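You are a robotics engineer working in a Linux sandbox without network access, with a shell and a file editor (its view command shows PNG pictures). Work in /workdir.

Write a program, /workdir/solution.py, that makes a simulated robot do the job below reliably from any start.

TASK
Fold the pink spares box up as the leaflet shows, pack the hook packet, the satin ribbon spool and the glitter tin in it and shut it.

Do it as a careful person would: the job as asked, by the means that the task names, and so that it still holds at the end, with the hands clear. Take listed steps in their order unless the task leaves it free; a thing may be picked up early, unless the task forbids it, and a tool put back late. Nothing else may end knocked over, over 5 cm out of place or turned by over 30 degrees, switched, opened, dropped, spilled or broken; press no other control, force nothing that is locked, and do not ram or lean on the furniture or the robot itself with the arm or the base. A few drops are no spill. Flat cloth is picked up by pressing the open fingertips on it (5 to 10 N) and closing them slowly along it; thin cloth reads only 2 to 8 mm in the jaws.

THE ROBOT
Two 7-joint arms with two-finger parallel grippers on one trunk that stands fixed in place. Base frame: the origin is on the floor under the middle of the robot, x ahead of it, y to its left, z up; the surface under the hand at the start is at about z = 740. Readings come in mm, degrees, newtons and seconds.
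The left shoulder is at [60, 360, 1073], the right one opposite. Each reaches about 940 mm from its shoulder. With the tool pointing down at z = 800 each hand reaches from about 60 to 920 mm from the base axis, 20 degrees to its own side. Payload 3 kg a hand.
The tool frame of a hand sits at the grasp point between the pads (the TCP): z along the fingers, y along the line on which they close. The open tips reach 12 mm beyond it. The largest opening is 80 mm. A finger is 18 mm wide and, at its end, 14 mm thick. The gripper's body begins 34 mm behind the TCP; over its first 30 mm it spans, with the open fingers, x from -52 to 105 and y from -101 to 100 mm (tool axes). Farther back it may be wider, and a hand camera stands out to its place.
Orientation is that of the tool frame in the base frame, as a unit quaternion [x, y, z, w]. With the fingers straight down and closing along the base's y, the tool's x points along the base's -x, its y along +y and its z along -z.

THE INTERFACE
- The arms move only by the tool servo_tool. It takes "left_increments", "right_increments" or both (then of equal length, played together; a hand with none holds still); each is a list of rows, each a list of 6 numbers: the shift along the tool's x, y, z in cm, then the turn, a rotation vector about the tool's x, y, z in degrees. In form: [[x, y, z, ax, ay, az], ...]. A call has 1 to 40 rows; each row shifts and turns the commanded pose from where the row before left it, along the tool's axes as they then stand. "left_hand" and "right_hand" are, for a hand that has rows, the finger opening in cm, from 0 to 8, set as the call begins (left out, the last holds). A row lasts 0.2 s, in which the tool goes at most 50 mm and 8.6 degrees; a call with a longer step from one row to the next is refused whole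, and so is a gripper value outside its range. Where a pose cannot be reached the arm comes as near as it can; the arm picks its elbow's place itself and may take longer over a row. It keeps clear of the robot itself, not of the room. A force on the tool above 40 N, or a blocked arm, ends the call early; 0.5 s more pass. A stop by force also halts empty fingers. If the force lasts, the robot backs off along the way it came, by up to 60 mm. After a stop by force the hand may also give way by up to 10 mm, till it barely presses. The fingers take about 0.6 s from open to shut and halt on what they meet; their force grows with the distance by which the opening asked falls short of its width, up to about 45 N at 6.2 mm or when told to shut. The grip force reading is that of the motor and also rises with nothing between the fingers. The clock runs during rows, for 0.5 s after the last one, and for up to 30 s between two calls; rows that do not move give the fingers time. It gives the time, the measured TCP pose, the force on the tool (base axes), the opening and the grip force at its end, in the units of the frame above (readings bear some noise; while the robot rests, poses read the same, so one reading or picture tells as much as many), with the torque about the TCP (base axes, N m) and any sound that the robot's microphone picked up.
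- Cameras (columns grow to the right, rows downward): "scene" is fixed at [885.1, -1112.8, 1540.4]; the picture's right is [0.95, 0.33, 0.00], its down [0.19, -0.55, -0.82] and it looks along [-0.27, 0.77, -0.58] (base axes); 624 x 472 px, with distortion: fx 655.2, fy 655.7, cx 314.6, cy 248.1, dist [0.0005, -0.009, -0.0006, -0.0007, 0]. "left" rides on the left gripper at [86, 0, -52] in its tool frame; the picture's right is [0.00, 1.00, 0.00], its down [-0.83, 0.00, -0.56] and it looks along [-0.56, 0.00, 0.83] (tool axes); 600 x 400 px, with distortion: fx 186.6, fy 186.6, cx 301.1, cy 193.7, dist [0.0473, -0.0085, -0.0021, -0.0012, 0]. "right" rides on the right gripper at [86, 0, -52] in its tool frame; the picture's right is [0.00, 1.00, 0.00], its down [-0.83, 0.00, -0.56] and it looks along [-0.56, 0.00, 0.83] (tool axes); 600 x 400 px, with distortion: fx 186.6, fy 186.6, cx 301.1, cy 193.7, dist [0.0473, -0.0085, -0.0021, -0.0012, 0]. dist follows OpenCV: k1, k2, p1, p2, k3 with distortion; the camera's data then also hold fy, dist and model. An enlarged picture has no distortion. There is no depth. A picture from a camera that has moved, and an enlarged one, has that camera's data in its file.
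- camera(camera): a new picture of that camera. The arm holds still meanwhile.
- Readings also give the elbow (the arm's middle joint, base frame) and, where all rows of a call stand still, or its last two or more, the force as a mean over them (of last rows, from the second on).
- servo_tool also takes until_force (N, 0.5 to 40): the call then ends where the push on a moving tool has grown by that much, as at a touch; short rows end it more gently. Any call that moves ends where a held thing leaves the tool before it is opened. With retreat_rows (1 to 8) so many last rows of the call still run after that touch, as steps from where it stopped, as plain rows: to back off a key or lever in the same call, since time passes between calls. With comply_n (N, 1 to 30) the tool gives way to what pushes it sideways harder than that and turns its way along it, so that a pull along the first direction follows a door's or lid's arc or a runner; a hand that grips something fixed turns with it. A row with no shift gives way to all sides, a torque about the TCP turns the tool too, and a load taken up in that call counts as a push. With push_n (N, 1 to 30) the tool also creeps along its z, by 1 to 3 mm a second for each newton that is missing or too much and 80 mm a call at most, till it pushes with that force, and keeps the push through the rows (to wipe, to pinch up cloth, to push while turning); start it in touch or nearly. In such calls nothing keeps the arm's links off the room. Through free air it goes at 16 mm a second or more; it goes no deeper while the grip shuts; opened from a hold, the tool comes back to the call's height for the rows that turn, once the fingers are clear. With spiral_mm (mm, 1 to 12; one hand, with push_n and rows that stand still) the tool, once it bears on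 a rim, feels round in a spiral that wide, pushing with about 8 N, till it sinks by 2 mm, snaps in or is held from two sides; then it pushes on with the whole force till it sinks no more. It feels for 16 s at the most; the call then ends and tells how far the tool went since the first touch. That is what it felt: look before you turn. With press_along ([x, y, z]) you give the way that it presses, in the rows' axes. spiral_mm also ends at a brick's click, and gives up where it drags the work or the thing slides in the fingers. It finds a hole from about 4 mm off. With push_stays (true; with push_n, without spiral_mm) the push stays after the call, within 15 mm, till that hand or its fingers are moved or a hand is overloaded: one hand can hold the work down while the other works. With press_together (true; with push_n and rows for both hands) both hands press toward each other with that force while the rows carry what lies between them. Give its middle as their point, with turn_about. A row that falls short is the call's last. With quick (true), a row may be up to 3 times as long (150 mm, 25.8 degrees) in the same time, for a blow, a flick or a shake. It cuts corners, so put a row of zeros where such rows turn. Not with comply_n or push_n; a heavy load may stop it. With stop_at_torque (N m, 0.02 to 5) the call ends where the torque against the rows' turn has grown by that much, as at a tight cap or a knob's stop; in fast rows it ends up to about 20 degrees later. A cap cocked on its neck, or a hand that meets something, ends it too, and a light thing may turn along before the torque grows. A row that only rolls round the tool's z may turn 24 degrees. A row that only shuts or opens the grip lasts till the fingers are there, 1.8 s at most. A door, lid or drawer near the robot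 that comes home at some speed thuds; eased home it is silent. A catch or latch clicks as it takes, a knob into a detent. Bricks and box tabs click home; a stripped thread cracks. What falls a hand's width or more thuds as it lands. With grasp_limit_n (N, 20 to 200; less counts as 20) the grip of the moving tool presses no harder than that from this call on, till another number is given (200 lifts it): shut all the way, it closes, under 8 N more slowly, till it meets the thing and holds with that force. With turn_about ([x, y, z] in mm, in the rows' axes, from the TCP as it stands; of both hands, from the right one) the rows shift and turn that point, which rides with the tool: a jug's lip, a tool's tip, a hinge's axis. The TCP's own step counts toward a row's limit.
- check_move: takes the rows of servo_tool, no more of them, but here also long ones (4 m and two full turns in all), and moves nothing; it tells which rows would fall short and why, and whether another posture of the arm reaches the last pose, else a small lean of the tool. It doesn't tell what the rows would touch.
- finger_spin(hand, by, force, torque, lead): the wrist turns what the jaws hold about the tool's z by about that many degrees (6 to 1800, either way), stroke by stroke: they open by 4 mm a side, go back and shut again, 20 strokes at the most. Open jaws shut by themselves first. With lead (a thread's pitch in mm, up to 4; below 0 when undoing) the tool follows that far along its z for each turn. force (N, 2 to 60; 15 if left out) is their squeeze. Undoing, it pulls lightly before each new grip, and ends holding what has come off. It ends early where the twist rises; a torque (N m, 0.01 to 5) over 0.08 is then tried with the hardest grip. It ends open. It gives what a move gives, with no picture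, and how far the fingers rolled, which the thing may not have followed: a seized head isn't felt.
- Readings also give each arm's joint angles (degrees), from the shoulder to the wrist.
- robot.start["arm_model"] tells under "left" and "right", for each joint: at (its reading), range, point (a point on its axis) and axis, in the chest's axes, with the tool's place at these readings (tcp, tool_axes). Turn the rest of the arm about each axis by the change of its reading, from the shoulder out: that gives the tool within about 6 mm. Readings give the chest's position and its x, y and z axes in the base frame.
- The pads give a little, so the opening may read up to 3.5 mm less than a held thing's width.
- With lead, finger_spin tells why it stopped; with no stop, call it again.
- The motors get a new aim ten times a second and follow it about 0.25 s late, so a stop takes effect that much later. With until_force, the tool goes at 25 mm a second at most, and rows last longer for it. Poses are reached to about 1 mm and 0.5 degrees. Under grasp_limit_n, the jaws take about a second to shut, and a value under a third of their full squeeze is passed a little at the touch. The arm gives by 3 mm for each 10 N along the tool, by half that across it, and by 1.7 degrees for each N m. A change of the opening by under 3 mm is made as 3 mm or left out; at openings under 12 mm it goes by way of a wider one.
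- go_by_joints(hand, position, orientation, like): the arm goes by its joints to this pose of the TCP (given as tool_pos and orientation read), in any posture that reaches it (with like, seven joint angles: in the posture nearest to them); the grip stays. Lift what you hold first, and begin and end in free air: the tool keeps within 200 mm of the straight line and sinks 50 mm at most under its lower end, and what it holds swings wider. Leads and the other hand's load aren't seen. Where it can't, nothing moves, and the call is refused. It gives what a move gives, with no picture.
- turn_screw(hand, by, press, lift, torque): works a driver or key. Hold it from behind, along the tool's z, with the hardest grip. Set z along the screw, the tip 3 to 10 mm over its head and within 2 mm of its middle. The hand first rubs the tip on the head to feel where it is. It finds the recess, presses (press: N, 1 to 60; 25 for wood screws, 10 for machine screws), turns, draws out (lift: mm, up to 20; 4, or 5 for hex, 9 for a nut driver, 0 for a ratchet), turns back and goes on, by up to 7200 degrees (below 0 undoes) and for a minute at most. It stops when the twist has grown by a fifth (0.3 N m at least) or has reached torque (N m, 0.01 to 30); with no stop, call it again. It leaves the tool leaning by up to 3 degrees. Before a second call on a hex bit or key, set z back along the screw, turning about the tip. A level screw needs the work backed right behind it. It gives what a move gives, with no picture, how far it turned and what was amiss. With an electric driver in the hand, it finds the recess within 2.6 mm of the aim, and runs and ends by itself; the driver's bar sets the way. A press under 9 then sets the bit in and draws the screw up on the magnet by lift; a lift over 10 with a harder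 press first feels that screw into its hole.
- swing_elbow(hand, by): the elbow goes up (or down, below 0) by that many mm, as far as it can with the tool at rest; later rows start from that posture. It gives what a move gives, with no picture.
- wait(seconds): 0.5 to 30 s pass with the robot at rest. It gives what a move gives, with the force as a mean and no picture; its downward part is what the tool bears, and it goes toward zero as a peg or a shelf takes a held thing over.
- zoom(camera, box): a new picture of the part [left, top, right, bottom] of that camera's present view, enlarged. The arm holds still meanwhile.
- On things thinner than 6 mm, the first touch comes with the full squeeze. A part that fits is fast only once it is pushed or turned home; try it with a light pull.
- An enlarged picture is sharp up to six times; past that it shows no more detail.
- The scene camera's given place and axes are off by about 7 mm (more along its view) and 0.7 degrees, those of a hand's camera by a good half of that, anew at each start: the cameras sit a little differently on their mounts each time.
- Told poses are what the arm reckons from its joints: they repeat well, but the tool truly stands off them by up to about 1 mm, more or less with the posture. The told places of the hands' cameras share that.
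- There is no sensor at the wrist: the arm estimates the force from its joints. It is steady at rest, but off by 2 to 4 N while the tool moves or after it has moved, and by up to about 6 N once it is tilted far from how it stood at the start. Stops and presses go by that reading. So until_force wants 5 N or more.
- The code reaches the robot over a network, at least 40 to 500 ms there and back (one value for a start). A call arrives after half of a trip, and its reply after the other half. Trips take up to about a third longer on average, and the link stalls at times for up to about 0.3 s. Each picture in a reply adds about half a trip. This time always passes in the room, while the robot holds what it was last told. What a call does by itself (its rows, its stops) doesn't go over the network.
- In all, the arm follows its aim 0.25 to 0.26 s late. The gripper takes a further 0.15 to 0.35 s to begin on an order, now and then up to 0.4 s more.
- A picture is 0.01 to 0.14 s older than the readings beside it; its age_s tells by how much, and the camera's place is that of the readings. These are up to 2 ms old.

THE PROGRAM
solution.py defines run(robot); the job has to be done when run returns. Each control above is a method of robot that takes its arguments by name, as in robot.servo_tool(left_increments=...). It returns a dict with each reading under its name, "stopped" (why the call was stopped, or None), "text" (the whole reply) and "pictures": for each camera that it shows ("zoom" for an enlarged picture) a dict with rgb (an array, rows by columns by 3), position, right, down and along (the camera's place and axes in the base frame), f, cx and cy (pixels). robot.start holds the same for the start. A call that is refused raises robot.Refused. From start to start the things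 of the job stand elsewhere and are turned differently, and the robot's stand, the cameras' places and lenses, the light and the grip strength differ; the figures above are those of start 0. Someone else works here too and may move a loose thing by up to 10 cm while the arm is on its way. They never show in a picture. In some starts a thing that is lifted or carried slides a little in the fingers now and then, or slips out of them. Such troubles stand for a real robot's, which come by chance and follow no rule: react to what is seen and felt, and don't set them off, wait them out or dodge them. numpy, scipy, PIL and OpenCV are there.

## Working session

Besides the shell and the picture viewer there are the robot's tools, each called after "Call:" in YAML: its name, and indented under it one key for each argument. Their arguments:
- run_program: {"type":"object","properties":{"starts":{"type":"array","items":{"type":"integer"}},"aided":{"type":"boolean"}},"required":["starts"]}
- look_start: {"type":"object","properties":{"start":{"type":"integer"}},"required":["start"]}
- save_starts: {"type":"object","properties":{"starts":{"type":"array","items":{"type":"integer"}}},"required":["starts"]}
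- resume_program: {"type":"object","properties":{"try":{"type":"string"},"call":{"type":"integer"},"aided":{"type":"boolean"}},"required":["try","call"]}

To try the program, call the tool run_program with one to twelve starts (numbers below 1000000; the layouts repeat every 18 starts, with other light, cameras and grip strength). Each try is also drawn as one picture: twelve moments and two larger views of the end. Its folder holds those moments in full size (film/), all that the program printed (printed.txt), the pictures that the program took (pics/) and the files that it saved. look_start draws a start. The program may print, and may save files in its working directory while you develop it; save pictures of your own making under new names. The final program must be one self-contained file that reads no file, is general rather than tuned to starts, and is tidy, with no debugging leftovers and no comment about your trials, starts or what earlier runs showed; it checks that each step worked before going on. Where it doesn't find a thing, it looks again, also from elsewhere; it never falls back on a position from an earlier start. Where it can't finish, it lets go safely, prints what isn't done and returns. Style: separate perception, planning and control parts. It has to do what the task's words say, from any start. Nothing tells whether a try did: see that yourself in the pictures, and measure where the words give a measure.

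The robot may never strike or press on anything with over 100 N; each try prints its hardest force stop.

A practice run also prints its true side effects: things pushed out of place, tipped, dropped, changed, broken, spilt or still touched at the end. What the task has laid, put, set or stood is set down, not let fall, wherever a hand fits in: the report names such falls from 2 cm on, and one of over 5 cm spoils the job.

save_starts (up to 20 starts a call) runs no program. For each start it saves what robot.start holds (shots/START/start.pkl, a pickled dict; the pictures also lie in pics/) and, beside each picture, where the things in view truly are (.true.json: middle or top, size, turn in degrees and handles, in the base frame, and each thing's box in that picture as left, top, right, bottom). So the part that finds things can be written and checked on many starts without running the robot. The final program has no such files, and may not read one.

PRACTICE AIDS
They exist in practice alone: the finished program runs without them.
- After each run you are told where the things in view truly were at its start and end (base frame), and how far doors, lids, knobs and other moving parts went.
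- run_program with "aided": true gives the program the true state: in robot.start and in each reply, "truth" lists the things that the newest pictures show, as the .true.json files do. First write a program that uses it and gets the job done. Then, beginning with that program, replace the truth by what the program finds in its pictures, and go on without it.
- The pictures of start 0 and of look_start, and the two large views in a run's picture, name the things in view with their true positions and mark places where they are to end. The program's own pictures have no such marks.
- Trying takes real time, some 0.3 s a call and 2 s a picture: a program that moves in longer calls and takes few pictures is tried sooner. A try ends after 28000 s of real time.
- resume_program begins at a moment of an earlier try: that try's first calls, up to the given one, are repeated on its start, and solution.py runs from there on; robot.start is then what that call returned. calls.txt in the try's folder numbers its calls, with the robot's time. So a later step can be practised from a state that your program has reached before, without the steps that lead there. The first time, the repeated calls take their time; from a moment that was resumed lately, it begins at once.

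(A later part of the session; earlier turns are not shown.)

```bash
cd /workdir; cat src/b_world.py
```

```text
# ======================================================================== perception: the room

def stereo_points(views):
    """Points of the room on which the first picture and the others of the same camera agree."""
    first, (position, axes) = views[0], views[0].camera()
    detail = [np.log(cv2.GaussianBlur(view.rgb, (0, 0), 0.8).clip(0) + 25) for view in views]
    nearness = np.linspace(1 / 1600, 1 / 150, 130)
    costs = np.empty((len(nearness),) + first.clear.shape, np.float32)
    for i, near in enumerate(nearness):
        total, count = 0, 0
        for view, image in zip(views[1:], detail[1:]):
            there, turned = view.camera()
            homography = view.K @ turned.T @ (axes + near * np.outer(position - there, Z)) @ np.linalg.inv(first.K)
            both = cv2.warpPerspective(np.dstack([image, view.clear.astype(np.float32)]), homography, first.size,
                                       flags=cv2.INTER_LINEAR | cv2.WARP_INVERSE_MAP)
            difference = cv2.transform(both[..., :3] - detail[0], np.full((1, 3), 1 / 3))
            mean = cv2.blur(difference, (5, 5))
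            seen = cv2.erode(both[..., 3], np.ones((5, 5))) > 0.99
            total, count = total + seen * (cv2.blur(difference ** 2, (5, 5)) - 0.9 * mean ** 2), count + seen
        costs[i] = np.where(count >= 2, total / np.maximum(count, 1), 1)
    best = costs.argmin(0).clip(1, len(nearness) - 2)
    before, least, after = (np.take_along_axis(costs, best[None] + k, 0)[0] for k in (-1, 0, 1))
    rival = np.where(np.abs(np.arange(len(nearness))[:, None, None] - best) > 4, costs, 1).min(0)
    sure = (rival > 3 * least + 4e-4) & (np.maximum(before, after) < 1) & (costs[0] < 1) & (cv2.erode(first.clear.astype(np.uint8), np.ones((5, 5))) > 0)
    step = best + 0.5 * (before - after) / np.maximum(before + after - 2 * least, 1e-9)
    rows, columns = np.nonzero(sure)
    depth = 1 / np.interp(step[sure], np.arange(len(nearness)), nearness)
    return position + first.rays(np.column_stack([columns, rows]).astype(float)) * depth[:, None]


def confirmed(clouds):
    """The points of each cloud that lie close to several points of the others."""
    kept = []
    for i, cloud in enumerate(clouds):
        others = cKDTree(np.concatenate(clouds[:i] + clouds[i + 1:]))
        kept.append(cloud[others.query(cloud, k=[4], distance_upper_bound=7)[0][:, 0] < 7])
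    return np.concatenate(kept)


def find_leaflet(points):
    """The leaflet on its stand and the wall at its back, from the largest sloping plane among the points."""
    points = points[(points[:, 2] > TABLE_Z + 12) & (points[:, 2] < TABLE_Z + 300) & (np.abs(points[:, :2] - (700, 0)) < 700).all(1)]
    high = points[points[:, 2] > TABLE_Z + 100]
    if len(high) < 200:
        return []
    trios = high[np.random.default_rng(0).integers(len(high), size=(400, 3))]
    normals = np.cross(trios[:, 1] - trios[:, 0], trios[:, 2] - trios[:, 0])
    normals /= np.linalg.norm(normals, axis=1, keepdims=True) + 1e-9
    support = (np.abs(points[::8] @ normals.T - (trios[:, 0] * normals).sum(1)) < 6).sum(0) * (np.abs(np.abs(normals[:, 2]) - 0.45) < 0.25)
    middle, normal = trios[support.argmax(), 0], normals[support.argmax()]
    for _ in range(3):
        sheet = points[np.abs((points - middle) @ normal) < 8]
        sheet = sheet[np.linalg.norm(sheet - np.median(sheet, 0), axis=1) < 400]
        middle, normal = sheet.mean(0), np.linalg.eigh(np.cov(sheet.T))[1][:, 0]
    normal = normal * np.sign(normal[2])
    along = unit(np.cross(Z, normal))
    up = np.cross(normal, along)
    low, high = np.percentile((sheet - middle) @ along, (0.3, 99.7))
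    width = max(high - low, 2 * LEAFLET[0] - (high - low))
    foot = middle + along * (low + high) / 2 + up * (TABLE_Z - middle[2]) / up[2]
    level = np.column_stack([along, np.cross(Z, along), Z])
    return [Block(foot + up * LEAFLET[1] / 2, np.column_stack([along, up, normal]), (width, LEAFLET[1], 6)),
            Block(foot + up * LEAFLET[1] + level @ vec(0, 204, 0), level, (3000, 400, 2000))]


def furnish(points, box, things):
    """The room as the points show it."""
    height, fixtures = points[:, 2] - TABLE_Z, find_leaflet(points)
    apart = distance_to_card(box.from_world(points) * (1, 1, 0), box.angles) > 12
    near = apart & (np.abs(points[:, :2] - (700, 0)) < 600).all(1)
    standing = near & (height > 9) & (height < 150)
    for known in fixtures + list(things.values()):
        standing &= known.distance(points) > 16
    level = np.concatenate([points[near & (np.abs(height) < 6)], box.to_world(PANELS['base'].outline * 1.2)])
    room = Room(fixtures + [Clutter(points[standing])], cv2.boxPoints(cv2.minAreaRect(level[:, :2].astype(np.float32))))
    room.things = things
    return room


# ======================================================================== perception: the things

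def on_table_clues(name, view):
    """How well each pixel matches the colour of a thing, and how far it tells anything: glare and card do not."""
    if name == TIN:         # only a little bluer than the table
        grey = ramp(np.abs(view.warm + 0.015), 0.085, 0.055) * ramp(view.blue, 0.17, 0.13) * ramp(view.light, -0.85, -0.65)
        return np.clip(view.blue / 0.06, -0.5, 1.2) * grey, view.clear * (1 - view.pink)
    if name == SPOOL:
        match = ramp(view.blue, 0.08, 0.2) * ramp(view.warm, 0, 0.04)
    else:
        match = ramp(view.warm, -0.06, -0.2) * ramp(view.blue, -0.02, 0.03)
    match = np.maximum(match, ndimage.binary_fill_holes(match > 0.5) & (match <= 0.5))
    beside = cv2.dilate(match, np.ones((31, 31)))
    return match, view.clear * np.maximum(match, (1 - view.pink) * (1 - beside * ramp(view.light, 0.1, 0.25)))


def in_box_clues(box, others, view):
    """Which pixels are not card, and which of them show the floor of the box where no other thing lies."""
    pixels = np.mgrid[:view.size[0], :view.size[1]].T.astype(float)
    with np.errstate(all='ignore'):
        tops, feet = (view.on_level(pixels, box.origin[2] + CARD + height) for height in (THING_HEIGHT, 0))
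    eye, axes = view.camera()
    known = view.clear & (cast(view, box, pixels)[0] > (tops - eye) @ axes[:, 2]) & (np.abs(box.from_world(tops)[..., :2]) < (90, 70)).all(-1)
    for thing, level in itertools.product(others, (tops, feet)):
        known &= thing.beyond_outline(box.from_world(level)) > 2
    return 1 - view.pink, cv2.erode(known.astype(np.uint8), np.ones((5, 5)))


def find_thing(views, name, clues, middle, half, cell, free):
    """The likeliest place of a thing on the level of a point and around it, and how good the match is (0 to 1)."""
    plan, z = Plan(middle, half + 48, cell), middle[2]
    spots = np.concatenate([plan.corner + cell * np.mgrid[:plan.count, :plan.count].T, np.full((plan.count, plan.count, 1), z)], -1)
    total, weights, known = 0, 1e-6, 0
    for view in views:
        images = np.dstack(clues(view))
        levels = [plan.warp(view, images, level) for level in [z + THING_HEIGHT] + [z] * (name != TIN)]
        colour, telling = np.min(levels, 0)[..., 0], levels[0][..., 1]
        weight = telling * (300 / np.linalg.norm(spots - view.camera()[0], axis=-1)) ** 3
        total, weights, known = total + weight * colour, weights + weight, np.maximum(known, telling)
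    evidence = np.dstack([known * total / weights, known]).astype(np.float32)
    yaws = np.arange(0, 180, 3.0) if name == PACKET else [0.0]
    around = cell * (np.mgrid[:2 * int(48 / cell) + 1, :2 * int(48 / cell) + 1].T - int(48 / cell))

    def mean_in(shape):
        sums = cv2.filter2D(evidence, -1, shape / shape.sum(), borderType=cv2.BORDER_CONSTANT)
        return 1.2 * sums[..., 0] / (sums[..., 1] + 0.2)

    scores = []
    for yaw in yaws:
        beyond = Thing(name, np.zeros(3), yaw).beyond_outline(around)
        inside = ramp(beyond, cell / 2, -cell / 2)
        scores.append(mean_in(inside) - mean_in(ramp(beyond, 12, 8) - inside))
    scores = np.array(scores) * (free(spots) & (np.abs(spots - middle).max(-1) <= half))
    i, row, column = np.unravel_index(scores.argmax(), scores.shape)
    return Thing(name, spots[row, column], yaws[i]), scores.max()
```

```bash
cd /workdir; cat src/e_job.py; cat runs/067_start19/printed.txt | head -30; cat runs/067_start19/log.txt | head -30
```

```text
# ======================================================================== control: looking

WORKSPACE = vec(660, 0, TABLE_Z)
GOOD_FIT, GOOD_MATCH = 0.5, 0.45


class Eyes:
    """Takes pictures with the hands' cameras and keeps what they tell of the box and the room."""

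    def __init__(self, robot, hands, planner):
        self.robot, self.hands, self.planner = robot, hands, planner
        self.box, self.sure = None, False

    def view(self, hand):
        reply = self.hands.note(self.robot.camera(camera=hand))
        return View(reply['pictures'][hand], self.hands.mounts[hand], self.planner.bulk(self.hands.reading))

    def stereo(self, hand):
        """Four views from places close to where the hand is."""
        p, R = self.hands.aim[hand]
        inward, views = self.planner.arms[hand].inward * Y, [self.view(hand)]
        for shift in (-45 * X, 45 * (inward - X), 45 * inward + 25 * Z):
            self.hands.servo(hand, [(p + shift, R)])
            views.append(self.view(hand))
        return views

    def view_from_above(self, hands, target, angle, height, lean=0):
        """A view of a point of the box's frame in a list, which is empty if none of the hands can get there."""
        choice = self.planner.alone(self.box, view_ways(target, angle + vec(0, 25, -25, 60, -60), height, lean), hands)
        return [self.view(choice.hand)] if choice.cost < FORBIDDEN and self.hands.bring(choice, self.box) else []

    def survey(self):
        """Finds the blank, the room and the things, and sets the cameras right by the blank's outline."""
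        sets = [self.stereo(hand) for hand in HANDS]
        views = sets[0] + sets[1]
        box = search_box(views[::2], Box(*WORKSPACE[:2], 0), 420, np.arange(0, 360, 5.0))
        self.box, _, support = fit_box(views, box, (12, 8, 4, 3), 25, calibrate=True)
        if support < GOOD_FIT:
            return False
        self.map_room(sets, views)
        for hand, (angle, height, lean) in itertools.product(HANDS, ((180, 170, 0), (270, 160, 20), (0, 190, 0), (90, 190, 15))):
            views += self.view_from_above([hand], 20 * Y, angle, height, lean)
        self.box = fit_box(views, self.box, (6, 3, 2.5), 25, calibrate=True).box
        self.map_room(sets, views)
        return True

    def map_room(self, sets, views):
        points = confirmed([stereo_points(group[k:] + group[:k]) for group in sets for k in (0, 2)])
        self.planner.room = furnish(points, self.box, {})
        found = {name: find_thing(views, name, partial(on_table_clues, name), WORKSPACE, 420, 3.0, self.open_table) for name in SHAPES}
        self.planner.room = furnish(points, self.box, {name: thing for name, (thing, match) in found.items() if match > GOOD_MATCH - 0.15})

    def open_table(self, spots):
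        """Where on the table anything could lie."""
        room = self.planner.room
        return np.all([room.on_table(spots) > -60] + [block.distance(spots) > 10 for block in room.fixtures if isinstance(block, Block)], 0)

    def free_table(self, spots):
        """Where a thing to pack could have got to, outside the box."""
        apart = (np.abs(self.box.from_world(spots)[..., :2]) > (95, 75)).any(-1)
        return self.open_table(spots) & apart & (self.planner.room.fixtures[-1].distance(spots + 9 * Z) > 10)

    def track(self, hands, span={}):
        """Looks at the box: where it stands now, and how the creases of a stroke have come out. Gives the views."""
        views = [self.view(hand) for hand in hands]
        self.believe(follow_box(views, self.box, span))
        for name, thing in self.planner.room.things.items():
            clues, top = partial(on_table_clues, name), thing.outline() + THING_HEIGHT * Z
            near = [view for view in views if np.linalg.norm(view.camera()[0] - thing.foot) < 420]
            in_sight = any(sample(clues(view)[1], view.project(top[None])).min() > 0.9 for view in near)
            if in_sight and find_thing(near, name, clues, thing.foot, 6, 3.0, self.open_table)[1] < 0.2:
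                self.spot(near, name, thing.foot, 120, GOOD_MATCH + 0.15)
        return views

    def believe(self, fit):
        self.sure = fit.support > GOOD_FIT and fit.box.apart(self.box) < 20
        self.box = fit.box.changed(LOCKED if fit.box.locked() else {})

    def review(self, creases=()):
        """Looks at the box from above with both hands, for when it is not as it was believed to be."""
        views = [view for hand, angle in zip(HANDS, (0, 180)) for view in self.view_from_above([hand], 20 * Y, angle, 210, 15)]
        if views:
            self.believe(study_box(views, self.box, creases))

    def spot(self, views, name, middle, half, least=GOOD_MATCH):
        """Looks for a thing around a point of the table and enters it in the room."""
        clues = partial(on_table_clues, name)
        thing, match = find_thing(views, name, clues, middle, half, 3.0, self.free_table)
        if match > least:
            self.planner.room.things[name] = find_thing(views, name, clues, thing.foot, 6, 1.0, self.free_table)[0]
        return match > least

    def search(self, name):
        """Looks for a thing from above one place of the table after another."""
        for place, hand in itertools.product(((620, 0), (620, -250), (620, 250), (450, -100)), HANDS):
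            views = self.view_from_above([hand], self.box.from_world(vec(*place, TABLE_Z)), 180 - self.box.yaw, 260)
            if views and self.spot(views, name, WORKSPACE, 420):
                return True
        return False

    def in_box(self, views, packed, name):
        """The things that lie in the box, in its frame: those packed before, which may have been nudged, and another if it is seen."""
        def inside(spots):
            return (np.abs(self.box.from_world(spots)[..., :2] - (0, 1.5)) < (70, 45)).all(-1)

        def found(name, clues, middle, half):
            thing, match = find_thing(views, name, clues, self.box.to_world(middle), half, 2.0, inside)
            return {name: Thing(name, self.box.from_world(thing.foot), thing.yaw - self.box.yaw)} if match > GOOD_MATCH else {}

        things = dict(packed)
        for known in set(packed) - {TIN}:
            things.update(found(known, partial(on_table_clues, known), packed[known].foot, 30))
        return {**things, **found(name, partial(in_box_clues, self.box, things.values()), CARD * Z, 90)}


# ======================================================================== control: the job

TRIES = 5


class Job:
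    """Folds, packs and shuts the box. Each step is checked by looking, and made again if it has not come out."""

    def __init__(self, robot):
        self.planner = Planner(robot.start)
        self.hands = Hands(robot, self.planner)
        self.eyes = Eyes(robot, self.hands, self.planner)
        self.packed, self.layout = {}, 0
        self.to_do = ['fold the box', *[f'pack the {name}' for name in SHAPES], 'shut the box']

    @property
    def box(self):
        return self.eyes.box

    def run(self):
        if not any(self.eyes.survey() for _ in range(2)):
            raise Unfinished('the flat box is nowhere to be seen')
        for strokes in folding_steps():
            self.do(strokes)
        self.to_do.pop(0)
        for name in SHAPES:
            self.pack(name)
            self.to_do.pop(0)
        self.do(SHUT)
        self.to_do.pop(0)

    def withdraw(self):
        self.hands.let_go(self.box)
        if self.planner.room is not None:
            for hand in HANDS + HANDS[:1]:
                self.hands.park(hand, self.box)

    def do(self, strokes):
        """Makes a row of strokes, each time the first one that the box still needs."""
        self.planner.failures.clear()
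        for attempt in range(len(strokes) + TRIES + 1):
            rest = list(itertools.dropwhile(lambda stroke: stroke.done(self.box), strokes))
            if not rest:
                return
            if attempt < len(strokes) + TRIES:
                if attempt == 0 or self.planner.failures:
                    self.make_room(lambda box, limit: self.planner.strain(box, rest, limit))
                self.make(rest[0])
        raise Unfinished(f'could not {rest[0].what}')

    def make_room(self, strain):
        """Slides the box to a better place if the arms would be too cramped or stretched where it stands."""
        for _ in range(TRIES):
            move = self.planner.better_place(self.box, strain)
            if move is None:
                return
            shift, turn, choice = move
            self.hands.let_go(self.box)
            if self.approach(choice):
                self.follow(choice, self.box.changed(shift=shift, turn=turn))
                self.look([choice.hand])
                return

    def approach(self, choice):
        """Brings a hand to the start of its stroke and looks. Tells whether the box is still where the stroke was planned."""
        planned = self.box
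        if not self.hands.bring(choice, self.box):
            self.planner.failures.append(choice)
            return False
        return self.look([choice.hand]) and self.box.apart(planned) < 9

    def look(self, hands):
        """Checks on the box. Tells whether the hands could stay where they were for that."""
        self.eyes.track(hands)
        if self.eyes.sure:
            return True
        self.hands.let_go(self.box)
        self.eyes.review()
        return False

    def follow(self, choice, outcome):
        """Makes a stroke, and expects the box to come out in a certain way."""
        if self.hands.follow(choice.hand, self.box, choice.legs):
            self.eyes.box = outcome
            return True
        self.hands.back_off(choice.hand, 30 if any('grasp_limit_n' in leg.options for leg in choice.legs) else None)
        self.planner.failures.append(choice)
        return False

    def take_hold(self, stroke):
        """Has one hand hold the box down for a stroke."""
        for _ in range(TRIES):
            hold, present = self.planner.pair(self.box, stroke.ways(self.box.angles), stroke.holds, self.hands.holding).hold, self.hands.holding
            if hold is None:
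                return False
            if present is not None and hold.legs is present.legs and hold.hand == present.hand:
                return True
            self.hands.let_go(self.box)
            if self.approach(hold):
                if self.hands.hold(self.box, hold):
                    return True
                self.planner.failures.append(hold)
                self.hands.holding = None
                self.hands.back_off(hold.hand)
        return False

    def make(self, stroke):
        if not self.take_hold(stroke):
            self.hands.let_go(self.box)
            self.planner.failures.append(None)
            return
        holder = self.hands.holding.hand
        work = self.planner.beside(self.box, stroke.ways(self.box.angles), other(holder), self.hands.joints(holder))
        if work.cost < FORBIDDEN and self.approach(work):
            span = {name: (self.box.angles.get(name, 0), angle) for name, angle in stroke.leaves.items()}
            self.follow(work, self.box.changed(stroke.leaves))
            self.eyes.track(HANDS, span)
            if not (self.eyes.sure and stroke.done(self.box)):
                self.planner.failures.append(self.hands.holding)
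                self.hands.let_go(self.box)
                self.eyes.review(list(span))
        if not stroke.done(self.box):
            self.planner.failures += [work, self.hands.holding]
            self.hands.let_go(self.box)

    def pack(self, name):
        self.hands.let_go(self.box)
        self.planner.failures.clear()
        for _ in range(2 * TRIES):
            if name in self.planner.room.things or self.eyes.search(name):
                transfer = self.pick(name)
                if transfer is None or not self.put(name, transfer):
                    continue
                self.packed = self.eyes.in_box(self.eyes.track([transfer.pick.hand]), self.packed, name)
                if name in self.packed:
                    return
            views = [view for angle in (270, 90) for view in self.eyes.view_from_above(HANDS, np.zeros(3), angle, 170)]
            self.packed = self.eyes.in_box(views, self.packed, name)
            if name in self.packed:
                return
            self.eyes.spot(views, name, WORKSPACE, 420)
        raise Unfinished(f'could not get the {name} into the box')

    def fetch(self, name):
        """Draws a thing to where it is easier to take. Tells whether there was a way to try that."""
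        thing = self.planner.room.things[name]
        move = self.planner.better_spot(self.box, thing, self.packed, self.layout)
        if move is None:
            return False
        shift, drag = move
        if self.reach(name, drag) and self.follow(drag, self.box):
            del self.planner.room.things[name]
            self.eyes.spot([self.eyes.view(drag.hand)], name, thing.foot + shift, 130)
        return True

    def reach(self, name, choice):
        """Brings a hand over a thing and looks. Tells whether the thing is still where the stroke was planned."""
        things = self.planner.room.things
        if not self.hands.bring(choice, self.box):
            self.planner.failures.append(choice)
            return False
        expected = things.pop(name)
        return self.eyes.spot([self.eyes.view(choice.hand)], name, expected.foot, 130) and things[name].near(expected)

    def pick(self, name):
        """Takes a thing up. Gives the transfer that this begins, or None if it has to be tried again."""
        things = self.planner.room.things
        self.make_room(lambda box, limit: self.planner.placing_strain(box, self.packed, [self.layout] if self.packed else [0, 1]))
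        cost, grip, pick, slots = self.planner.transfer(self.box, things[name], self.packed, self.layout)
        if cost > 2 * COMFORTABLE and self.fetch(name):
            return None
        if cost >= FORBIDDEN:
            raise Unfinished(f'the {name} cannot be reached, or has no room in the box')
        if not self.reach(name, pick):
            return None
        pick = self.planner.alone(self.box, like(pick, pick_ways(self.box, things[name], grip)), (pick.hand,), but=name)
        if pick.cost >= FORBIDDEN or not self.follow(pick, self.box):
            return None
        if abs(self.hands.width(pick.hand) - SHAPES[name][grip.across]) > 6:
            self.put_back(pick, self.box)
            return None
        if name == PACKET:
            self.layout = grip.across
        return Transfer(cost, grip, pick, slots)

    def put_back(self, pick, box):
        """Lets go of whatever a hand has taken up, on the spot where it took it."""
        self.planner.failures.append(pick)
        self.hands.travel(pick.hand, pick.postures[-1], self.box, pace=35)
        self.hands.servo(pick.hand, [box.place(raised(pick.legs[2].keys[0], h)) for h in (25, 2)], until_force=10)
        self.hands.back_off(pick.hand, pick.legs[0].opening)

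    def put(self, name, transfer):
        """Carries a thing to the box and sets it down. Tells whether it has left its old place for good."""
        _, grip, pick, slots = transfer
        hand, at_first, thing = pick.hand, self.box, self.planner.room.things.pop(name)
        for _ in range(TRIES):
            planned = self.box
            place = self.planner.alone(self.box, place_ways(self.box.angles, grip, slots), (hand,), states=[self.box.angles])
            arrived = place.cost < FORBIDDEN and self.hands.bring(place, self.box, pace=35)
            self.eyes.track([hand])
            if self.hands.width(hand) < SHAPES[name][grip.across] - 8:
                self.hands.back_off(hand, WIDE)
                return True
            if arrived and self.box.apart(planned) < 9:
                if not self.hands.follow(hand, self.box, [place.legs[0]._replace(opening=None)] + place.legs[1:]):
                    self.hands.back_off(hand, place.legs[2].opening)
                return True
            self.planner.failures += [] if arrived else [place]
        self.put_back(pick, at_first)
        self.planner.room.things[name] = thing
        return False


def run(robot):
    job = Job(robot)
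    try:
        job.run()
    except (Unfinished, robot.Refused) as trouble:
        print(f'Stopped: {trouble}. Not done: {", ".join(job.to_do)}.')
    job.withdraw()
#14 7s room 8 off 1.8 [540 85 68] h[-3 1] s[1 0] g[-3 0] 3
```

```bash
cd /workdir; cat src/b_see.py; cat dev/h.py
```

```text
# ======================================================================== perception: pictures

def ramp(value, low, high):
    return np.clip((value - low) / (high - low), 0, 1)


def sample(image, pixels):
    """Values of an image at a table of pixel positions; zero outside it."""
    pixels = pixels.astype(np.float32)
    return cv2.remap(image.astype(np.float32), pixels[..., 0], pixels[..., 1], cv2.INTER_LINEAR)


class View:
    """A picture freed of distortion, with the camera that took it and the parts that the robot does not hide."""

    def __init__(self, picture, mount, robot_balls):
        self.mount = mount          # how the camera is off its told place: shift and turn in its own axes, level shift of its arm
        self.told = vec(*picture['position']), np.column_stack([unit(picture[k]) for k in ('right', 'down', 'along')])
        self.K = np.array([[picture['f'], 0, picture['cx']], [0, picture.get('fy', picture['f']), picture['cy']], [0, 0, 1]])
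        self.size = picture['rgb'].shape[1::-1]
        maps = cv2.initUndistortRectifyMap(self.K, np.array(picture.get('dist', np.zeros(5))), None, self.K, self.size, cv2.CV_32FC1)
        self.rgb = cv2.remap(picture['rgb'].astype(np.float32), *maps, cv2.INTER_CUBIC, borderMode=cv2.BORDER_REPLICATE)
        inside = (maps[0] > 1) & (maps[0] < self.size[0] - 2) & (maps[1] > 1) & (maps[1] < self.size[1] - 2)
        self.clear = inside & ~self.hidden_by(*robot_balls)
        self.warm, self.blue, self.light = self.tints()
        self.rosy = self.warm.clip(0) / 0.35 * ramp(self.blue + 0.75 * self.warm, -0.06, -0.01) * ramp(self.warm - 2 * self.blue, -0.2, -0.08)
        self.pink = ramp(self.rosy, 0.15, 0.7)

    def tints(self):
        """Red against green, blue against both, and brightness: logarithms that are zero for the grey of the table."""
        r, g, b = cv2.split(np.log(cv2.GaussianBlur(self.rgb, (0, 0), 0.7).clip(0) + 10))
        tints = np.array([r - g, b - (r + g) / 2, (r + g + b) / 3])
        rays = self.rays(np.mgrid[:self.size[0], :self.size[1]].T.astype(float))
        grey = self.clear & (np.hypot(tints[0], tints[1] + 0.05) < 0.15) & (tints[2] > 4.2) & (rays[..., 2] < -0.55 * np.linalg.norm(rays, axis=-1))
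        return tints - (np.median(tints[:, grey], 1) if grey.sum() > 500 else vec(0, -0.05, 5))[:, None, None]

    def camera(self, mount=None):
        mount = self.mount if mount is None else mount
        position, axes = self.told
        return position + axes @ mount[:3] + vec(*mount[6:], 0), axes @ cv2.Rodrigues(np.radians(mount[3:6]))[0]

    def project(self, points, mount=None):
        position, axes = self.camera(mount)
        local = (points - position) @ axes @ self.K.T
        return local[..., :2] / np.maximum(local[..., 2:], 1e-3)

    def rays(self, pixels):
        return np.concatenate([pixels, np.ones_like(pixels[..., :1])], -1) @ np.linalg.inv(self.K).T @ self.camera()[1].T

    def on_level(self, pixels, z):
        position, rays = self.camera()[0], self.rays(pixels)
        return position + rays * ((z - position[2]) / rays[..., 2])[..., None]

    def level_to_pixels(self, z):
        """The homography from (x, y) at a height to the picture."""
        position, axes = self.camera()
        return self.K @ axes.T @ np.column_stack([X, Y, z * Z - position])

    def hidden_by(self, centres, radii):
        rays = self.rays(np.mgrid[1.5:self.size[0]:4, 1.5:self.size[1]:4].T)
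        rays /= np.linalg.norm(rays, axis=-1, keepdims=True)
        toward = centres - self.camera()[0]
        distance = np.linalg.norm(toward, axis=1)
        apart = distance > radii + 14
        cosine = np.sqrt(1 - (radii[apart] / distance[apart]) ** 2)
        hidden = (rays @ (toward[apart] / distance[apart, None]).T > cosine).any(-1)
        return cv2.resize(cv2.dilate(hidden.astype(np.uint8), np.ones((3, 3))), self.size, interpolation=cv2.INTER_NEAREST) > 0



class Plan:
    """A top view of a square piece of a level."""

    def __init__(self, middle, half, cell):
        self.corner, self.cell, self.count = middle[:2] - half, cell, int(2 * half / cell) + 1

    def warp(self, view, image, z):
        to_level = np.array([[self.cell, 0, self.corner[0]], [0, self.cell, self.corner[1]], [0, 0, 1]])
        homography = view.level_to_pixels(z) @ to_level
        ahead = np.mgrid[:self.count, :self.count].T @ homography[2, :2] + homography[2, 2] > 1
        top = cv2.warpPerspective(image.astype(np.float32), homography, (self.count,) * 2, flags=cv2.INTER_LINEAR | cv2.WARP_INVERSE_MAP)
        return (top.T * ahead.T).T

    def place(self, column, row):
        return self.corner + self.cell * vec(column, row)


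# ======================================================================== perception: the box

Edges = namedtuple('Edges', 'panels points pixels normals found')       # points as on the flat blank, and where they are seen
Fit = namedtuple('Fit', 'box count support')        # with the number and the share of its edge points that are seen
MOUNT_PLAY = vec(5, 5, 6, 0.5, 0.5, 0.5, 1.2, 1.2)
CLEARLY = 200       # pixels by which one reading of the pictures has to beat another
WINDOW = np.arange(-4.5, 4.6, 0.5)
SAMPLED = np.concatenate([np.full(len(points), i) for i, (points, _) in enumerate(EDGE_SAMPLES.values())])


def world_frames(box):
    return {name: (box.R @ R, box.to_world(t)) for name, (R, t) in panel_frames(box.angles).items()}


def folded(box, panels, points):
    """Where points of the flat blank are, given the number of the panel of each."""
    R, t = (np.array(part)[panels] for part in zip(*world_frames(box).values()))
    return (R @ points[..., None])[..., 0] + t


def cast(view, box, pixels):
    """What the camera should see at some pixels: how far ahead the box is, and whether it is pink there."""
    eye, rays = view.camera()[0], view.rays(pixels).reshape(-1, 3).T.astype(np.float32)
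    nearest, pink = np.full(rays.shape[1], 1e-6, np.float32), np.zeros(rays.shape[1], bool)
    for name, (R, t) in world_frames(box).items():
        planes, painted = PRISMS[name]
        outside = planes @ (*((eye - t) @ R), 1)
        entering, leaving = ((planes[side, :3] @ R.T / -outside[side, None]).astype(np.float32) @ rays for side in (outside > 0, outside < 0))
        nearness = entering.min(0)
        hit = np.flatnonzero(nearness > np.maximum(leaving.max(0), nearest))
        nearest[hit], pink[hit] = nearness[hit], painted[outside > 0][entering[:, hit].argmin(0)]
    return 1 / nearest.reshape(pixels.shape[:-1]), pink.reshape(pixels.shape[:-1])


def find_edges(view, box, reach):
    """Finds the edges of the panels in a picture, by the run of colour across each."""
    points, onward = (np.concatenate(part) for part in zip(*EDGE_SAMPLES.values()))
    placed, (eye, axes) = folded(box, SAMPLED, points), view.camera()
    pixels, ahead = view.project(placed), (placed - eye) @ axes[:, 2]
    along = view.project(folded(box, SAMPLED, points + onward)) - pixels
    length = np.linalg.norm(along, axis=1)
    shown = (ahead > 20) & (length > 0.15) & (sample(view.clear, pixels[None])[0] > 0.99) & (cast(view, box, pixels)[0] > ahead - 7)
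    if not shown.any():
        return Edges(SAMPLED[shown], points[shown], pixels[shown], along[shown], shown[shown])
    pixels, along = pixels[shown], along[shown] / length[shown, None]
    normals, shifts = along[:, ::-1] * (1, -1), np.arange(-reach, reach + 0.1, 0.5)

    def across(offsets):
        return pixels[:, None] + offsets[:, None] * normals[:, None]

    def windows(image):
        line = across(np.arange(shifts[0] + WINDOW[0], shifts[-1] + WINDOW[-1] + 0.1, 0.5))
        profile = np.mean([sample(image, line + k * along[:, None]) for k in (-1.5, 0, 1.5)], 0)
        return np.lib.stride_tricks.sliding_window_view(profile, len(WINDOW), 1)

    expected = ndimage.gaussian_filter1d(cast(view, box, across(WINDOW))[1].astype(float), 2, mode='nearest')
    rosy, red, clear = windows(view.rosy), windows(view.rosy * np.exp(view.light)), windows(view.clear).min(2) > 0.99
    red = red * rosy.max(2, keepdims=True) / (red.max(2, keepdims=True) + 1e-3)     # blur does not shift a step in this
    seen = np.where(np.abs(expected[:, :1] - expected[:, -1:])[..., None] > 0.5, red, rosy)
    seen, expected = seen - seen.mean(2, keepdims=True), expected - expected.mean(1, keepdims=True)
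    contrast = np.linalg.norm(expected, axis=1)
    match = clear * (seen * expected[:, None]).sum(2) / (contrast[:, None] + 1e-3) / np.hypot(np.linalg.norm(seen, axis=2), 0.25)
    best = np.argmax(match - 0.15 * (shifts / reach) ** 2, 1).clip(1, len(shifts) - 2)
    before, peak, after = (match[np.arange(len(best)), best + k] for k in (-1, 0, 1))
    shift = shifts[best] + 0.25 * np.clip((after - before) / np.maximum(2 * peak - before - after, 1e-3), -2, 2)
    edges = Edges(SAMPLED[shown], points[shown], pixels + shift[:, None] * normals, normals, peak > 0.65)
    return Edges(*(part[(contrast > 0.5) & clear[:, len(shifts) // 2]] for part in edges))


def fit_box(views, box, reaches, play, loose={}, calibrate=False):
    """Fits the box's place, its loose creases and, if asked, the cameras' mounts to pictures, each with a play about its present value."""
    mounts = list({id(view.mount): view.mount for view in views}.values()) if calibrate else []
    guess = np.concatenate([box.origin[:2], [box.yaw], [box.angles.get(name, 0) for name in loose], *[0 * m for m in mounts]])
    spread = np.concatenate([[play, play, play / 2.5], list(loose.values()), *[MOUNT_PLAY] * len(mounts)])
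    values = np.concatenate([guess[:3 + len(loose)], *mounts])

    def unpack(values):
        fitted = Box(*values[:3], {**box.angles, **dict(zip(loose, values[3:]))})
        return fitted, {id(mount): m for mount, m in zip(mounts, values[3 + len(loose):].reshape(-1, len(MOUNT_PLAY)))}

    def misses(values):
        fitted, offsets = unpack(values)
        placed = folded(fitted, edges.panels, edges.points)
        pixels = [view.project(placed[owner == i], offsets.get(id(view.mount))) for i, view in enumerate(views)]
        return ((np.concatenate(pixels) - edges.pixels) * edges.normals).sum(1)

    for reach in reaches:
        matches = [find_edges(view, unpack(values)[0], reach) for view in views]
        edges, owner = Edges(*map(np.concatenate, zip(*matches))), np.repeat(np.arange(len(views)), [len(m.found) for m in matches])
        group = owner * len(PANELS) + edges.panels
        share = edges.found * 12 / (np.bincount(group, minlength=1)[group] + 8)       # the errors along one panel are much alike
        slopes = np.array([misses(values + 0.05 * step) for step in np.eye(len(values))]) - misses(values)
        slopes /= 0.05
        for _ in range(4):
            error = misses(values)
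            weight, pull = share / (1 + (error / (0.25 * reach)) ** 2), 1 / (spread ** 2 + (values - guess) ** 2 / 3)
            stiffness = (slopes * weight) @ slopes.T + np.diag(pull)
            values = values - np.linalg.solve(stiffness, (slopes * weight) @ error + pull * (values - guess))
        for mount in mounts:
            mount[:] = unpack(values)[1][id(mount)]
    count = (edges.found & (np.abs(misses(values)) < 1.5)).sum()
    return Fit(unpack(values)[0], count, count / (len(owner) + 10))


def search_box(views, box, reach, turns):
    """The place of the box that explains the pink in the pictures best, from a search over the table."""
    cell, half = 4.0, 330
    plan, z = Plan(box.origin, reach + half, cell), box.origin[2] + CARD
    scores = np.zeros((len(turns), plan.count, plan.count))
    for view in views:
        eye = view.camera()[0]
        evidence = plan.warp(view, (2 * view.pink - 1) * view.clear, z)
        for i, turn in enumerate(turns):
            shape = np.zeros((2 * int(half / cell) + 1,) * 2, np.uint8)
            for name, (R, t) in world_frames(Box(*box.origin[:2], box.yaw + turn, box.angles, box.origin[2])).items():
                corners = PANELS[name].outline @ R.T + t
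                shadow = eye + (corners - eye) * ((eye[2] - z) / np.maximum(eye[2] - corners[:, 2:], 30))
                cv2.fillConvexPoly(shape, np.round((shadow - box.origin)[:, :2] / cell + int(half / cell)).astype(np.int32), 1)
            scores[i] += cv2.filter2D(evidence, -1, 2.0 * shape - cv2.dilate(shape, np.ones((9, 9))), borderType=cv2.BORDER_CONSTANT)
    edge = int(half / cell)
    scores = scores[:, edge:-edge, edge:-edge]
    i, row, column = np.unravel_index(scores.argmax(), scores.shape)
    return Box(*plan.place(column + edge, row + edge), box.yaw + turns[i], box.angles, box.origin[2])


def mismatch(views, box):
    """How many pixels of the pictures differ from what they should show of the box."""
    total = 0.0
    for view in views:
        pixels = np.mgrid[0.5:view.size[0]:2, 0.5:view.size[1]:2].T
        seen, clear = (sample(image, pixels) for image in (view.pink, view.clear))
        total += 4 * (cv2.GaussianBlur((cast(view, box, pixels)[1] - seen) * clear, (0, 0), 1.2) ** 2).sum()
    return total


def follow_box(views, box, span):
    """The box as the pictures show it, starting from how it is believed to be. Span gives some creases before and after a stroke."""
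    def fitted(box, play, slack):
        loose = {name: slack if name in span else 1 for name in {**box.angles, **span} if name not in box.locked()}
        return fit_box(views, box, (12, 6, 3), play, loose)

    fit = fitted(box, 2.5, 3)
    if fit.support < 0.75 or fit.box.apart(box) > 6:
        fit = max(fit, fitted(search_box(views, box, 130, np.arange(-40, 41, 5.0)), 8, 3), key=lambda fit: fit.support * fit.count ** 0.3)
    if span:
        old, new = np.array(list(span.values())).T
        count = int(np.abs(new - old).max() / 6) + 1
        rivals = [fit.box.changed(zip(span, old + (new - old) * k / count)) for k in range(count + 3)]
        rival = fitted(min(rivals, key=partial(mismatch, views)), 2.5, 10)
        if mismatch(views, rival.box) < mismatch(views, fit.box) - CLEARLY:
            return rival
    return fit


def study_box(views, box, creases):
    """The box as the pictures show it, when some of its creases may stand at any angle."""
    fit = follow_box(views, box, {})
    for name in [name for name in PANELS if name in creases] * 2:
        rivals = sorted((fit.box.changed({name: angle}) for angle in range(-30, 125, 8)), key=partial(mismatch, views))
        for rival in [fit_box(views, rival, (12, 6, 3), 2.5, dict.fromkeys(creases, 10)) for rival in rivals[:4]]:
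            if mismatch(views, rival.box) < mismatch(views, fit.box) - CLEARLY / 2:
                fit = rival
    return fit

# ---- practice harness
import pickle, time, traceback, base64, zlib
np.set_printoptions(precision=1,suppress=True,linewidth=250)
NAMES={'left side':'side-','right side':'side+','left front ear':'front ear-','right front ear':'front ear+','left back ear':'back ear-','right back ear':'back ear+','front wall':'front','wall top':'top','inner wall':'inner','back wall':'back','lid':'lid','lid flap':'flap','left lid wing':'wing-','right lid wing':'wing+'}
def short(n): return n.replace('front ear','fe').replace('back ear','be').replace('side','s').replace('wing','w')
def iv(v): return '['+' '.join(f'{x:.0f}' for x in np.ravel(v))+']'
class Spy:
    def __init__(s,robot): s.r=robot; s.start=dict(robot.start); s.Refused=robot.Refused; s.T={}; s.fresh={}; s.n=0; s.t=0; s.take(robot.start); s.t0=time.time(); s.pics={}
    def take(s,r):
        tr=r.get('truth'); s.t=r.get('time',s.t)
        if tr:
            things=tr['things'] if isinstance(tr,dict) and 'things' in tr else tr
            if isinstance(things,dict): things=[t for v in things.values() for t in (v['things'] if isinstance(v,dict) else v)]
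            s.fresh={}
            for t in things:
                n=t['name'].replace('pink spares box ',''); s.T[NAMES.get(n,n)]=t; s.fresh[NAMES.get(n,n)]=t
    def angles(s): return {k:t['now'] for k,t in s.fresh.items() if 'now' in t}
    def ang(s): return ' '.join(f'{short(k)}={v:.0f}' for k,v in sorted(s.angles().items()) if abs(v)>1.5)
    def box(s,angles):
        if 'pink spares box' not in s.fresh: return None
        t=s.fresh['pink spares box']; b=Box(*t['centre'][:2],t['yaw'],{**angles,**s.angles()}); A=[];B=[]
        for n,(R,tt) in panel_frames(b.angles).items():
            if n in s.fresh and n in('side+','side-','front','back','lid','flap') and all(q in s.fresh for q in {'lid':['back'],'flap':['back','lid']}.get(n,[])): A.append((R@PANELS[n].hinge+tt)[:2]); B.append(s.fresh[n]['pivot'][:2])
        if len(A)>=2:
            A=np.array(A+[[0,0]]);B=np.array(B+[t['centre'][:2]]); a=A-A.mean(0); c=B-B.mean(0)
            yaw=np.degrees(np.arctan2((a[:,0]*c[:,1]-a[:,1]*c[:,0]).sum(),(a*c).sum())); o=B.mean(0)-rot(Z,yaw)[:2,:2]@A.mean(0); b=Box(*o,yaw,b.angles)
        return b
    def __getattr__(s,name):
        f=getattr(s.r,name)
        def call(**k):
            s.n+=1
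            try: r=f(**k)
            except s.Refused as e:
                s.say(name,'REFUSED',str(e)[:90]); raise
            s.take(r)
            if name not in('camera','zoom','check_move'):
                h=k.get('hand') or ('left' if 'left_increments' in k else 'right'); bx=s.T.get('pink spares box',{})
                odd=((r['stopped'] or '').replace('the force on the tool passed its limit','F').split('(the readings')[0][:110]+' '.join(kk[:30]+':'+str(v)[:90] for kk,v in r.items() if 'out of reach' in kk or kk=='heard'))
                print(s.n,f"{r['time']:.0f}s",name[:2],h[0],len(k.get(h+'_increments',[])),iv(s.job.box.from_world(np.array(r[h+'_tool_pos'])) if s.job.box else r[h+'_tool_pos']),'F',iv(s.job.box.R.T@r[h+'_ft_force'] if s.job.box else 0),f"w{r[h+'_grip_width']:.0f} H{np.linalg.norm(r[other(h)+'_ft_force']):.0f}",odd,'|',iv([*bx.get('centre',[0,0])[:2],bx.get('yaw',0)]),s.ang(),file=open('calls.log','a'))
                if odd: s.say('!',h[0],odd)
            return r
        return call
    def say(s,*a):
        for f in('log.txt','calls.log'): print(f'#{s.n} {s.t:.0f}s',*a,file=open(f,'a'))
def plain(b): return None if b is None else (*b.origin[:2],b.yaw,dict(b.angles),b.origin[2])
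def keep(**k): pickle.dump(k,open('data.pkl','ab'))
def wrap(cls,name):
    def deco(f):
        old=getattr(cls,name); setattr(cls,name,lambda *a,**k:f(old,*a,**k))
    return deco
def run(robot):
    spy=Spy(robot); say=spy.say
    if 'STATE' in globals(): S=pickle.loads(zlib.decompress(base64.b64decode(STATE))); spy.start={**S['start'],**spy.start}; spy.n=S['n']
    job=spy.job=Job(spy); cloud=[]; keep(kind='start',start={k:v for k,v in spy.start.items() if k not in('pictures','truth')})
    @wrap(Eyes,'view')
    def _(old,E,hand):
        r=E.hands.note(spy.camera(camera=hand)); pic=r['pictures'][hand]; v=View(pic,E.hands.mounts[hand],E.planner.bulk(E.hands.reading)); v.n=spy.n; v.truth=spy.angles(); v.true=spy.box({})
        keep(kind='view',n=spy.n,hand=hand,pic={**pic,'rgb':cv2.imencode('.jpg',pic['rgb'],[cv2.IMWRITE_JPEG_QUALITY,98,cv2.IMWRITE_JPEG_SAMPLING_FACTOR,cv2.IMWRITE_JPEG_SAMPLING_FACTOR_444])[1]},reading={k:x for k,x in E.hands.reading.items() if k[:4] in('left','righ')},true=plain(v.true),things={k:spy.fresh[k] for k in SHAPES if k in spy.fresh})
        return v
    @wrap(Eyes,'track')
    def _(old,E,hands,creases={}):
        exp=E.box; th=dict(E.planner.room.things); views=old(E,hands,creases); [say('  thing moved',k[:4],iv(t.foot[:2]),iv(spy.T[k]['centre'])) for k,t in E.planner.room.things.items() if t is not th[k] and k in spy.T]; est=E.box; A={k:x for v in views for k,x in v.truth.items()}; tb=next((v.true for v in views if v.true),None); tb=tb and tb.changed({**exp.angles,**A})
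        keep(kind='track',views=[v.n for v in views],expected=plain(exp),creases=list(creases),span=creases,true=plain(tb),seen=A,mounts=E.hands.mounts,est=plain(est))
        off=est.apart(tb) if tb else 0; bad=[k for k in set(creases)|set(A) if k in A and abs(A[k]-est.angles.get(k,0))>7]
        if creases or off>3.5 or est.apart(exp)>5: say('  see',''.join(h[0] for h in hands),f'moved {est.apart(exp):.0f} off {off:.1f} sup {spy.fit.support:.2f}',*[f"{short(k)} {est.angles.get(k,0):.0f}/{A.get(k,np.nan):.0f}" for k in list(creases)[:3]+[k for k in bad if k not in list(creases)[:3]]])
        if CHEAT and tb: E.box=(est if off<3.5 else tb).changed(tb.angles)
        return views
    @wrap(Eyes,'believe')
    def _(old,E,fit): spy.fit=fit; return old(E,fit)
    @wrap(Eyes,'review')
    def _(old,E,creases=()):
        old(E,creases); tb=spy.box(E.box.angles); A=spy.angles(); say('  REVIEW',f'off {E.box.apart(tb) if tb else -1:.1f} sup {spy.fit.support:.2f}',*[f"{short(k)} {E.box.angles.get(k,0):.0f}/{A.get(k,np.nan):.0f}" for k in creases])
    @wrap(Eyes,'map_room')
    def _(old,E,sets,views):
        global furnish
        f=furnish
        def g(p,*a): cloud[:]=[p[np.unique(np.round(p/4),axis=0,return_index=True)[1]].astype(np.float32)]; return f(p,*a)
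        furnish=g; old(E,sets,views); furnish=f; tb=spy.box({})
        say('room',len(views),f'off {E.box.apart(tb) if tb else -1:.1f}',iv([*E.box.origin[:2],E.box.yaw]),*[k[0]+iv(t.foot[:2]-spy.T.get(k,{'centre':np.zeros(3)})['centre'][:2]) for k,t in E.planner.room.things.items()],len(E.planner.room.fixtures))
        pickle.dump(({k:v for k,v in spy.start.items() if k not in('pictures','truth')},cloud[0],plain(E.box)[:3],{k:(t.foot,t.yaw) for k,t in E.planner.room.things.items()}),open('world.pkl','wb'))
    @wrap(Eyes,'spot')
    def _(old,E,views,name,middle,*a):
        ok=old(E,views,name,middle,*a); t=E.planner.room.things.get(name); say('  spot',name[:4],ok,*([iv(t.foot[:2]),iv(spy.T[name]['centre']) if name in spy.T else ''] if ok else [])); keep(kind='spot',views=[v.n for v in views],name=name,middle=middle); return ok
    @wrap(Eyes,'in_box')
    def _(old,E,views,packed,name):
        r=old(E,views,packed,name); t=r.get(name); say('  in box',name[:4],t and iv(t.foot[:2]),iv(E.box.from_world(np.array(spy.T[name]['centre'],float))) if name in spy.T else ''); keep(kind='in_box',views=[v.n for v in views],name=name,box=plain(E.box)); return r
    @wrap(Job,'make')
    def _(old,J,stroke): say(stroke.what.upper()); return old(J,stroke)
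    @wrap(Job,'follow')
    def _(old,J,c,out):
        h=J.hands.holding; ok=old(J,c,out); say(f'  {"ok" if ok else "FAILED"} {c.hand[0]} cost {c.cost:.0f}',*(['hold',iv(h.legs[0].keys[-1].p[:2]),iv(10*h.legs[0].keys[-1].R[:,0])] if h else [])); return ok
    @wrap(Hands,'travel')
    def _(old,H,hand,*a):
        ok=old(H,hand,*a)
        if not ok:
            P=H.planner; say('  NO WAY',hand,iv(P.clearance(hand,np.array([H.joints(hand),a[0]]),H.joints(other(hand)),a[1])),iv(H.joints(hand)),iv(a[0]),iv(H.joints(other(hand))))
        return ok
    @wrap(Planner,'better_place')
    def _(old,P,box,strain):
        t=time.time(); m=old(P,box,strain)
        if m or time.time()-t>15: say('MOVE',*([iv(m[0][:2]),m[1]] if m else ['none']),f'{time.time()-t:.0f}s')
        return m
    @wrap(Planner,'transfer')
    def _(old,P,*a):
        r=old(P,*a); spy.transfer=r; return r
    @wrap(Job,'pick')
    def _(old,J,name):
        say('PICK',name); r=old(J,name); say('  ',r and (r.pick.hand,tuple(r.grip)),f'cost {spy.transfer.cost:.0f}',r and J.hands.width(r.pick.hand)); return r
    count=[0]
    def step(old,J,what):
        count[0]+=1
        if 'STATE' in globals() and count[0]<S['count']: return
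        if count[0]>LAST: raise Unfinished('practice stop')
        H=J.hands; h=H.holding
        keep(kind='state',n=spy.n,count=count[0],start={k:v for k,v in spy.start.items() if k not in('pictures','truth')},mounts=J.hands.mounts,box=plain(J.box),cloud=cloud[0],flat=spy.flat,things={k:(t.foot,t.yaw) for k,t in J.planner.room.things.items()},packed={k:(t.foot,t.yaw) for k,t in J.packed.items()},layout=J.layout,aim=H.aim,holding=h and h.hand,reading={k:x for k,x in H.reading.items() if k[:4] in('left','righ')})
        print(f'#{spy.n} step {count[0]} real {time.time()-spy.t0:.0f}',file=open('calls.log','a')); return old(J,what)
    wrap(Job,'do')(step); wrap(Job,'pack')(step)
    @wrap(Eyes,'survey')
    def _(old,E):
        if 'STATE' not in globals():
            ok=old(E); spy.flat=(plain(E.box),{k:(t.foot,t.yaw) for k,t in E.planner.room.things.items()}) if ok else None; return ok
        J=job; E.hands.mounts={k:np.append(m,[0,0])[:8] for k,m in S['mounts'].items()}; E.box=Box(*S['box']); cloud[:]=[S['cloud']]; spy.flat=S['flat']; T=lambda d:{k:Thing(k,*v) for k,v in d.items()}
        J.planner.room=furnish(S['cloud'].astype(float),Box(*S['flat'][0]),T(S['flat'][1])); J.planner.room.things=T(S['things']); J.packed=T(S['packed']); J.layout=S['layout']; J.hands.aim=S['aim']; J.hands.reading={**S['reading'],**J.hands.reading}
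        if S['holding']: J.hands.holding=Choice(0,S['holding'],[Leg([Key(np.zeros(3),np.eye(3),{})],0,{'hold':20})],J.hands.joints(S['holding'])[None]); J.hands.let_go(J.box)
        return True
    try: job.run(); say('DONE',spy.ang())
    except (Unfinished,robot.Refused) as e: say('UNFINISHED',e); print('unfinished',e)
    except Exception: say('CRASH',traceback.format_exc()[-900:])
    job.withdraw(); say('end real',round(time.time()-spy.t0))
```

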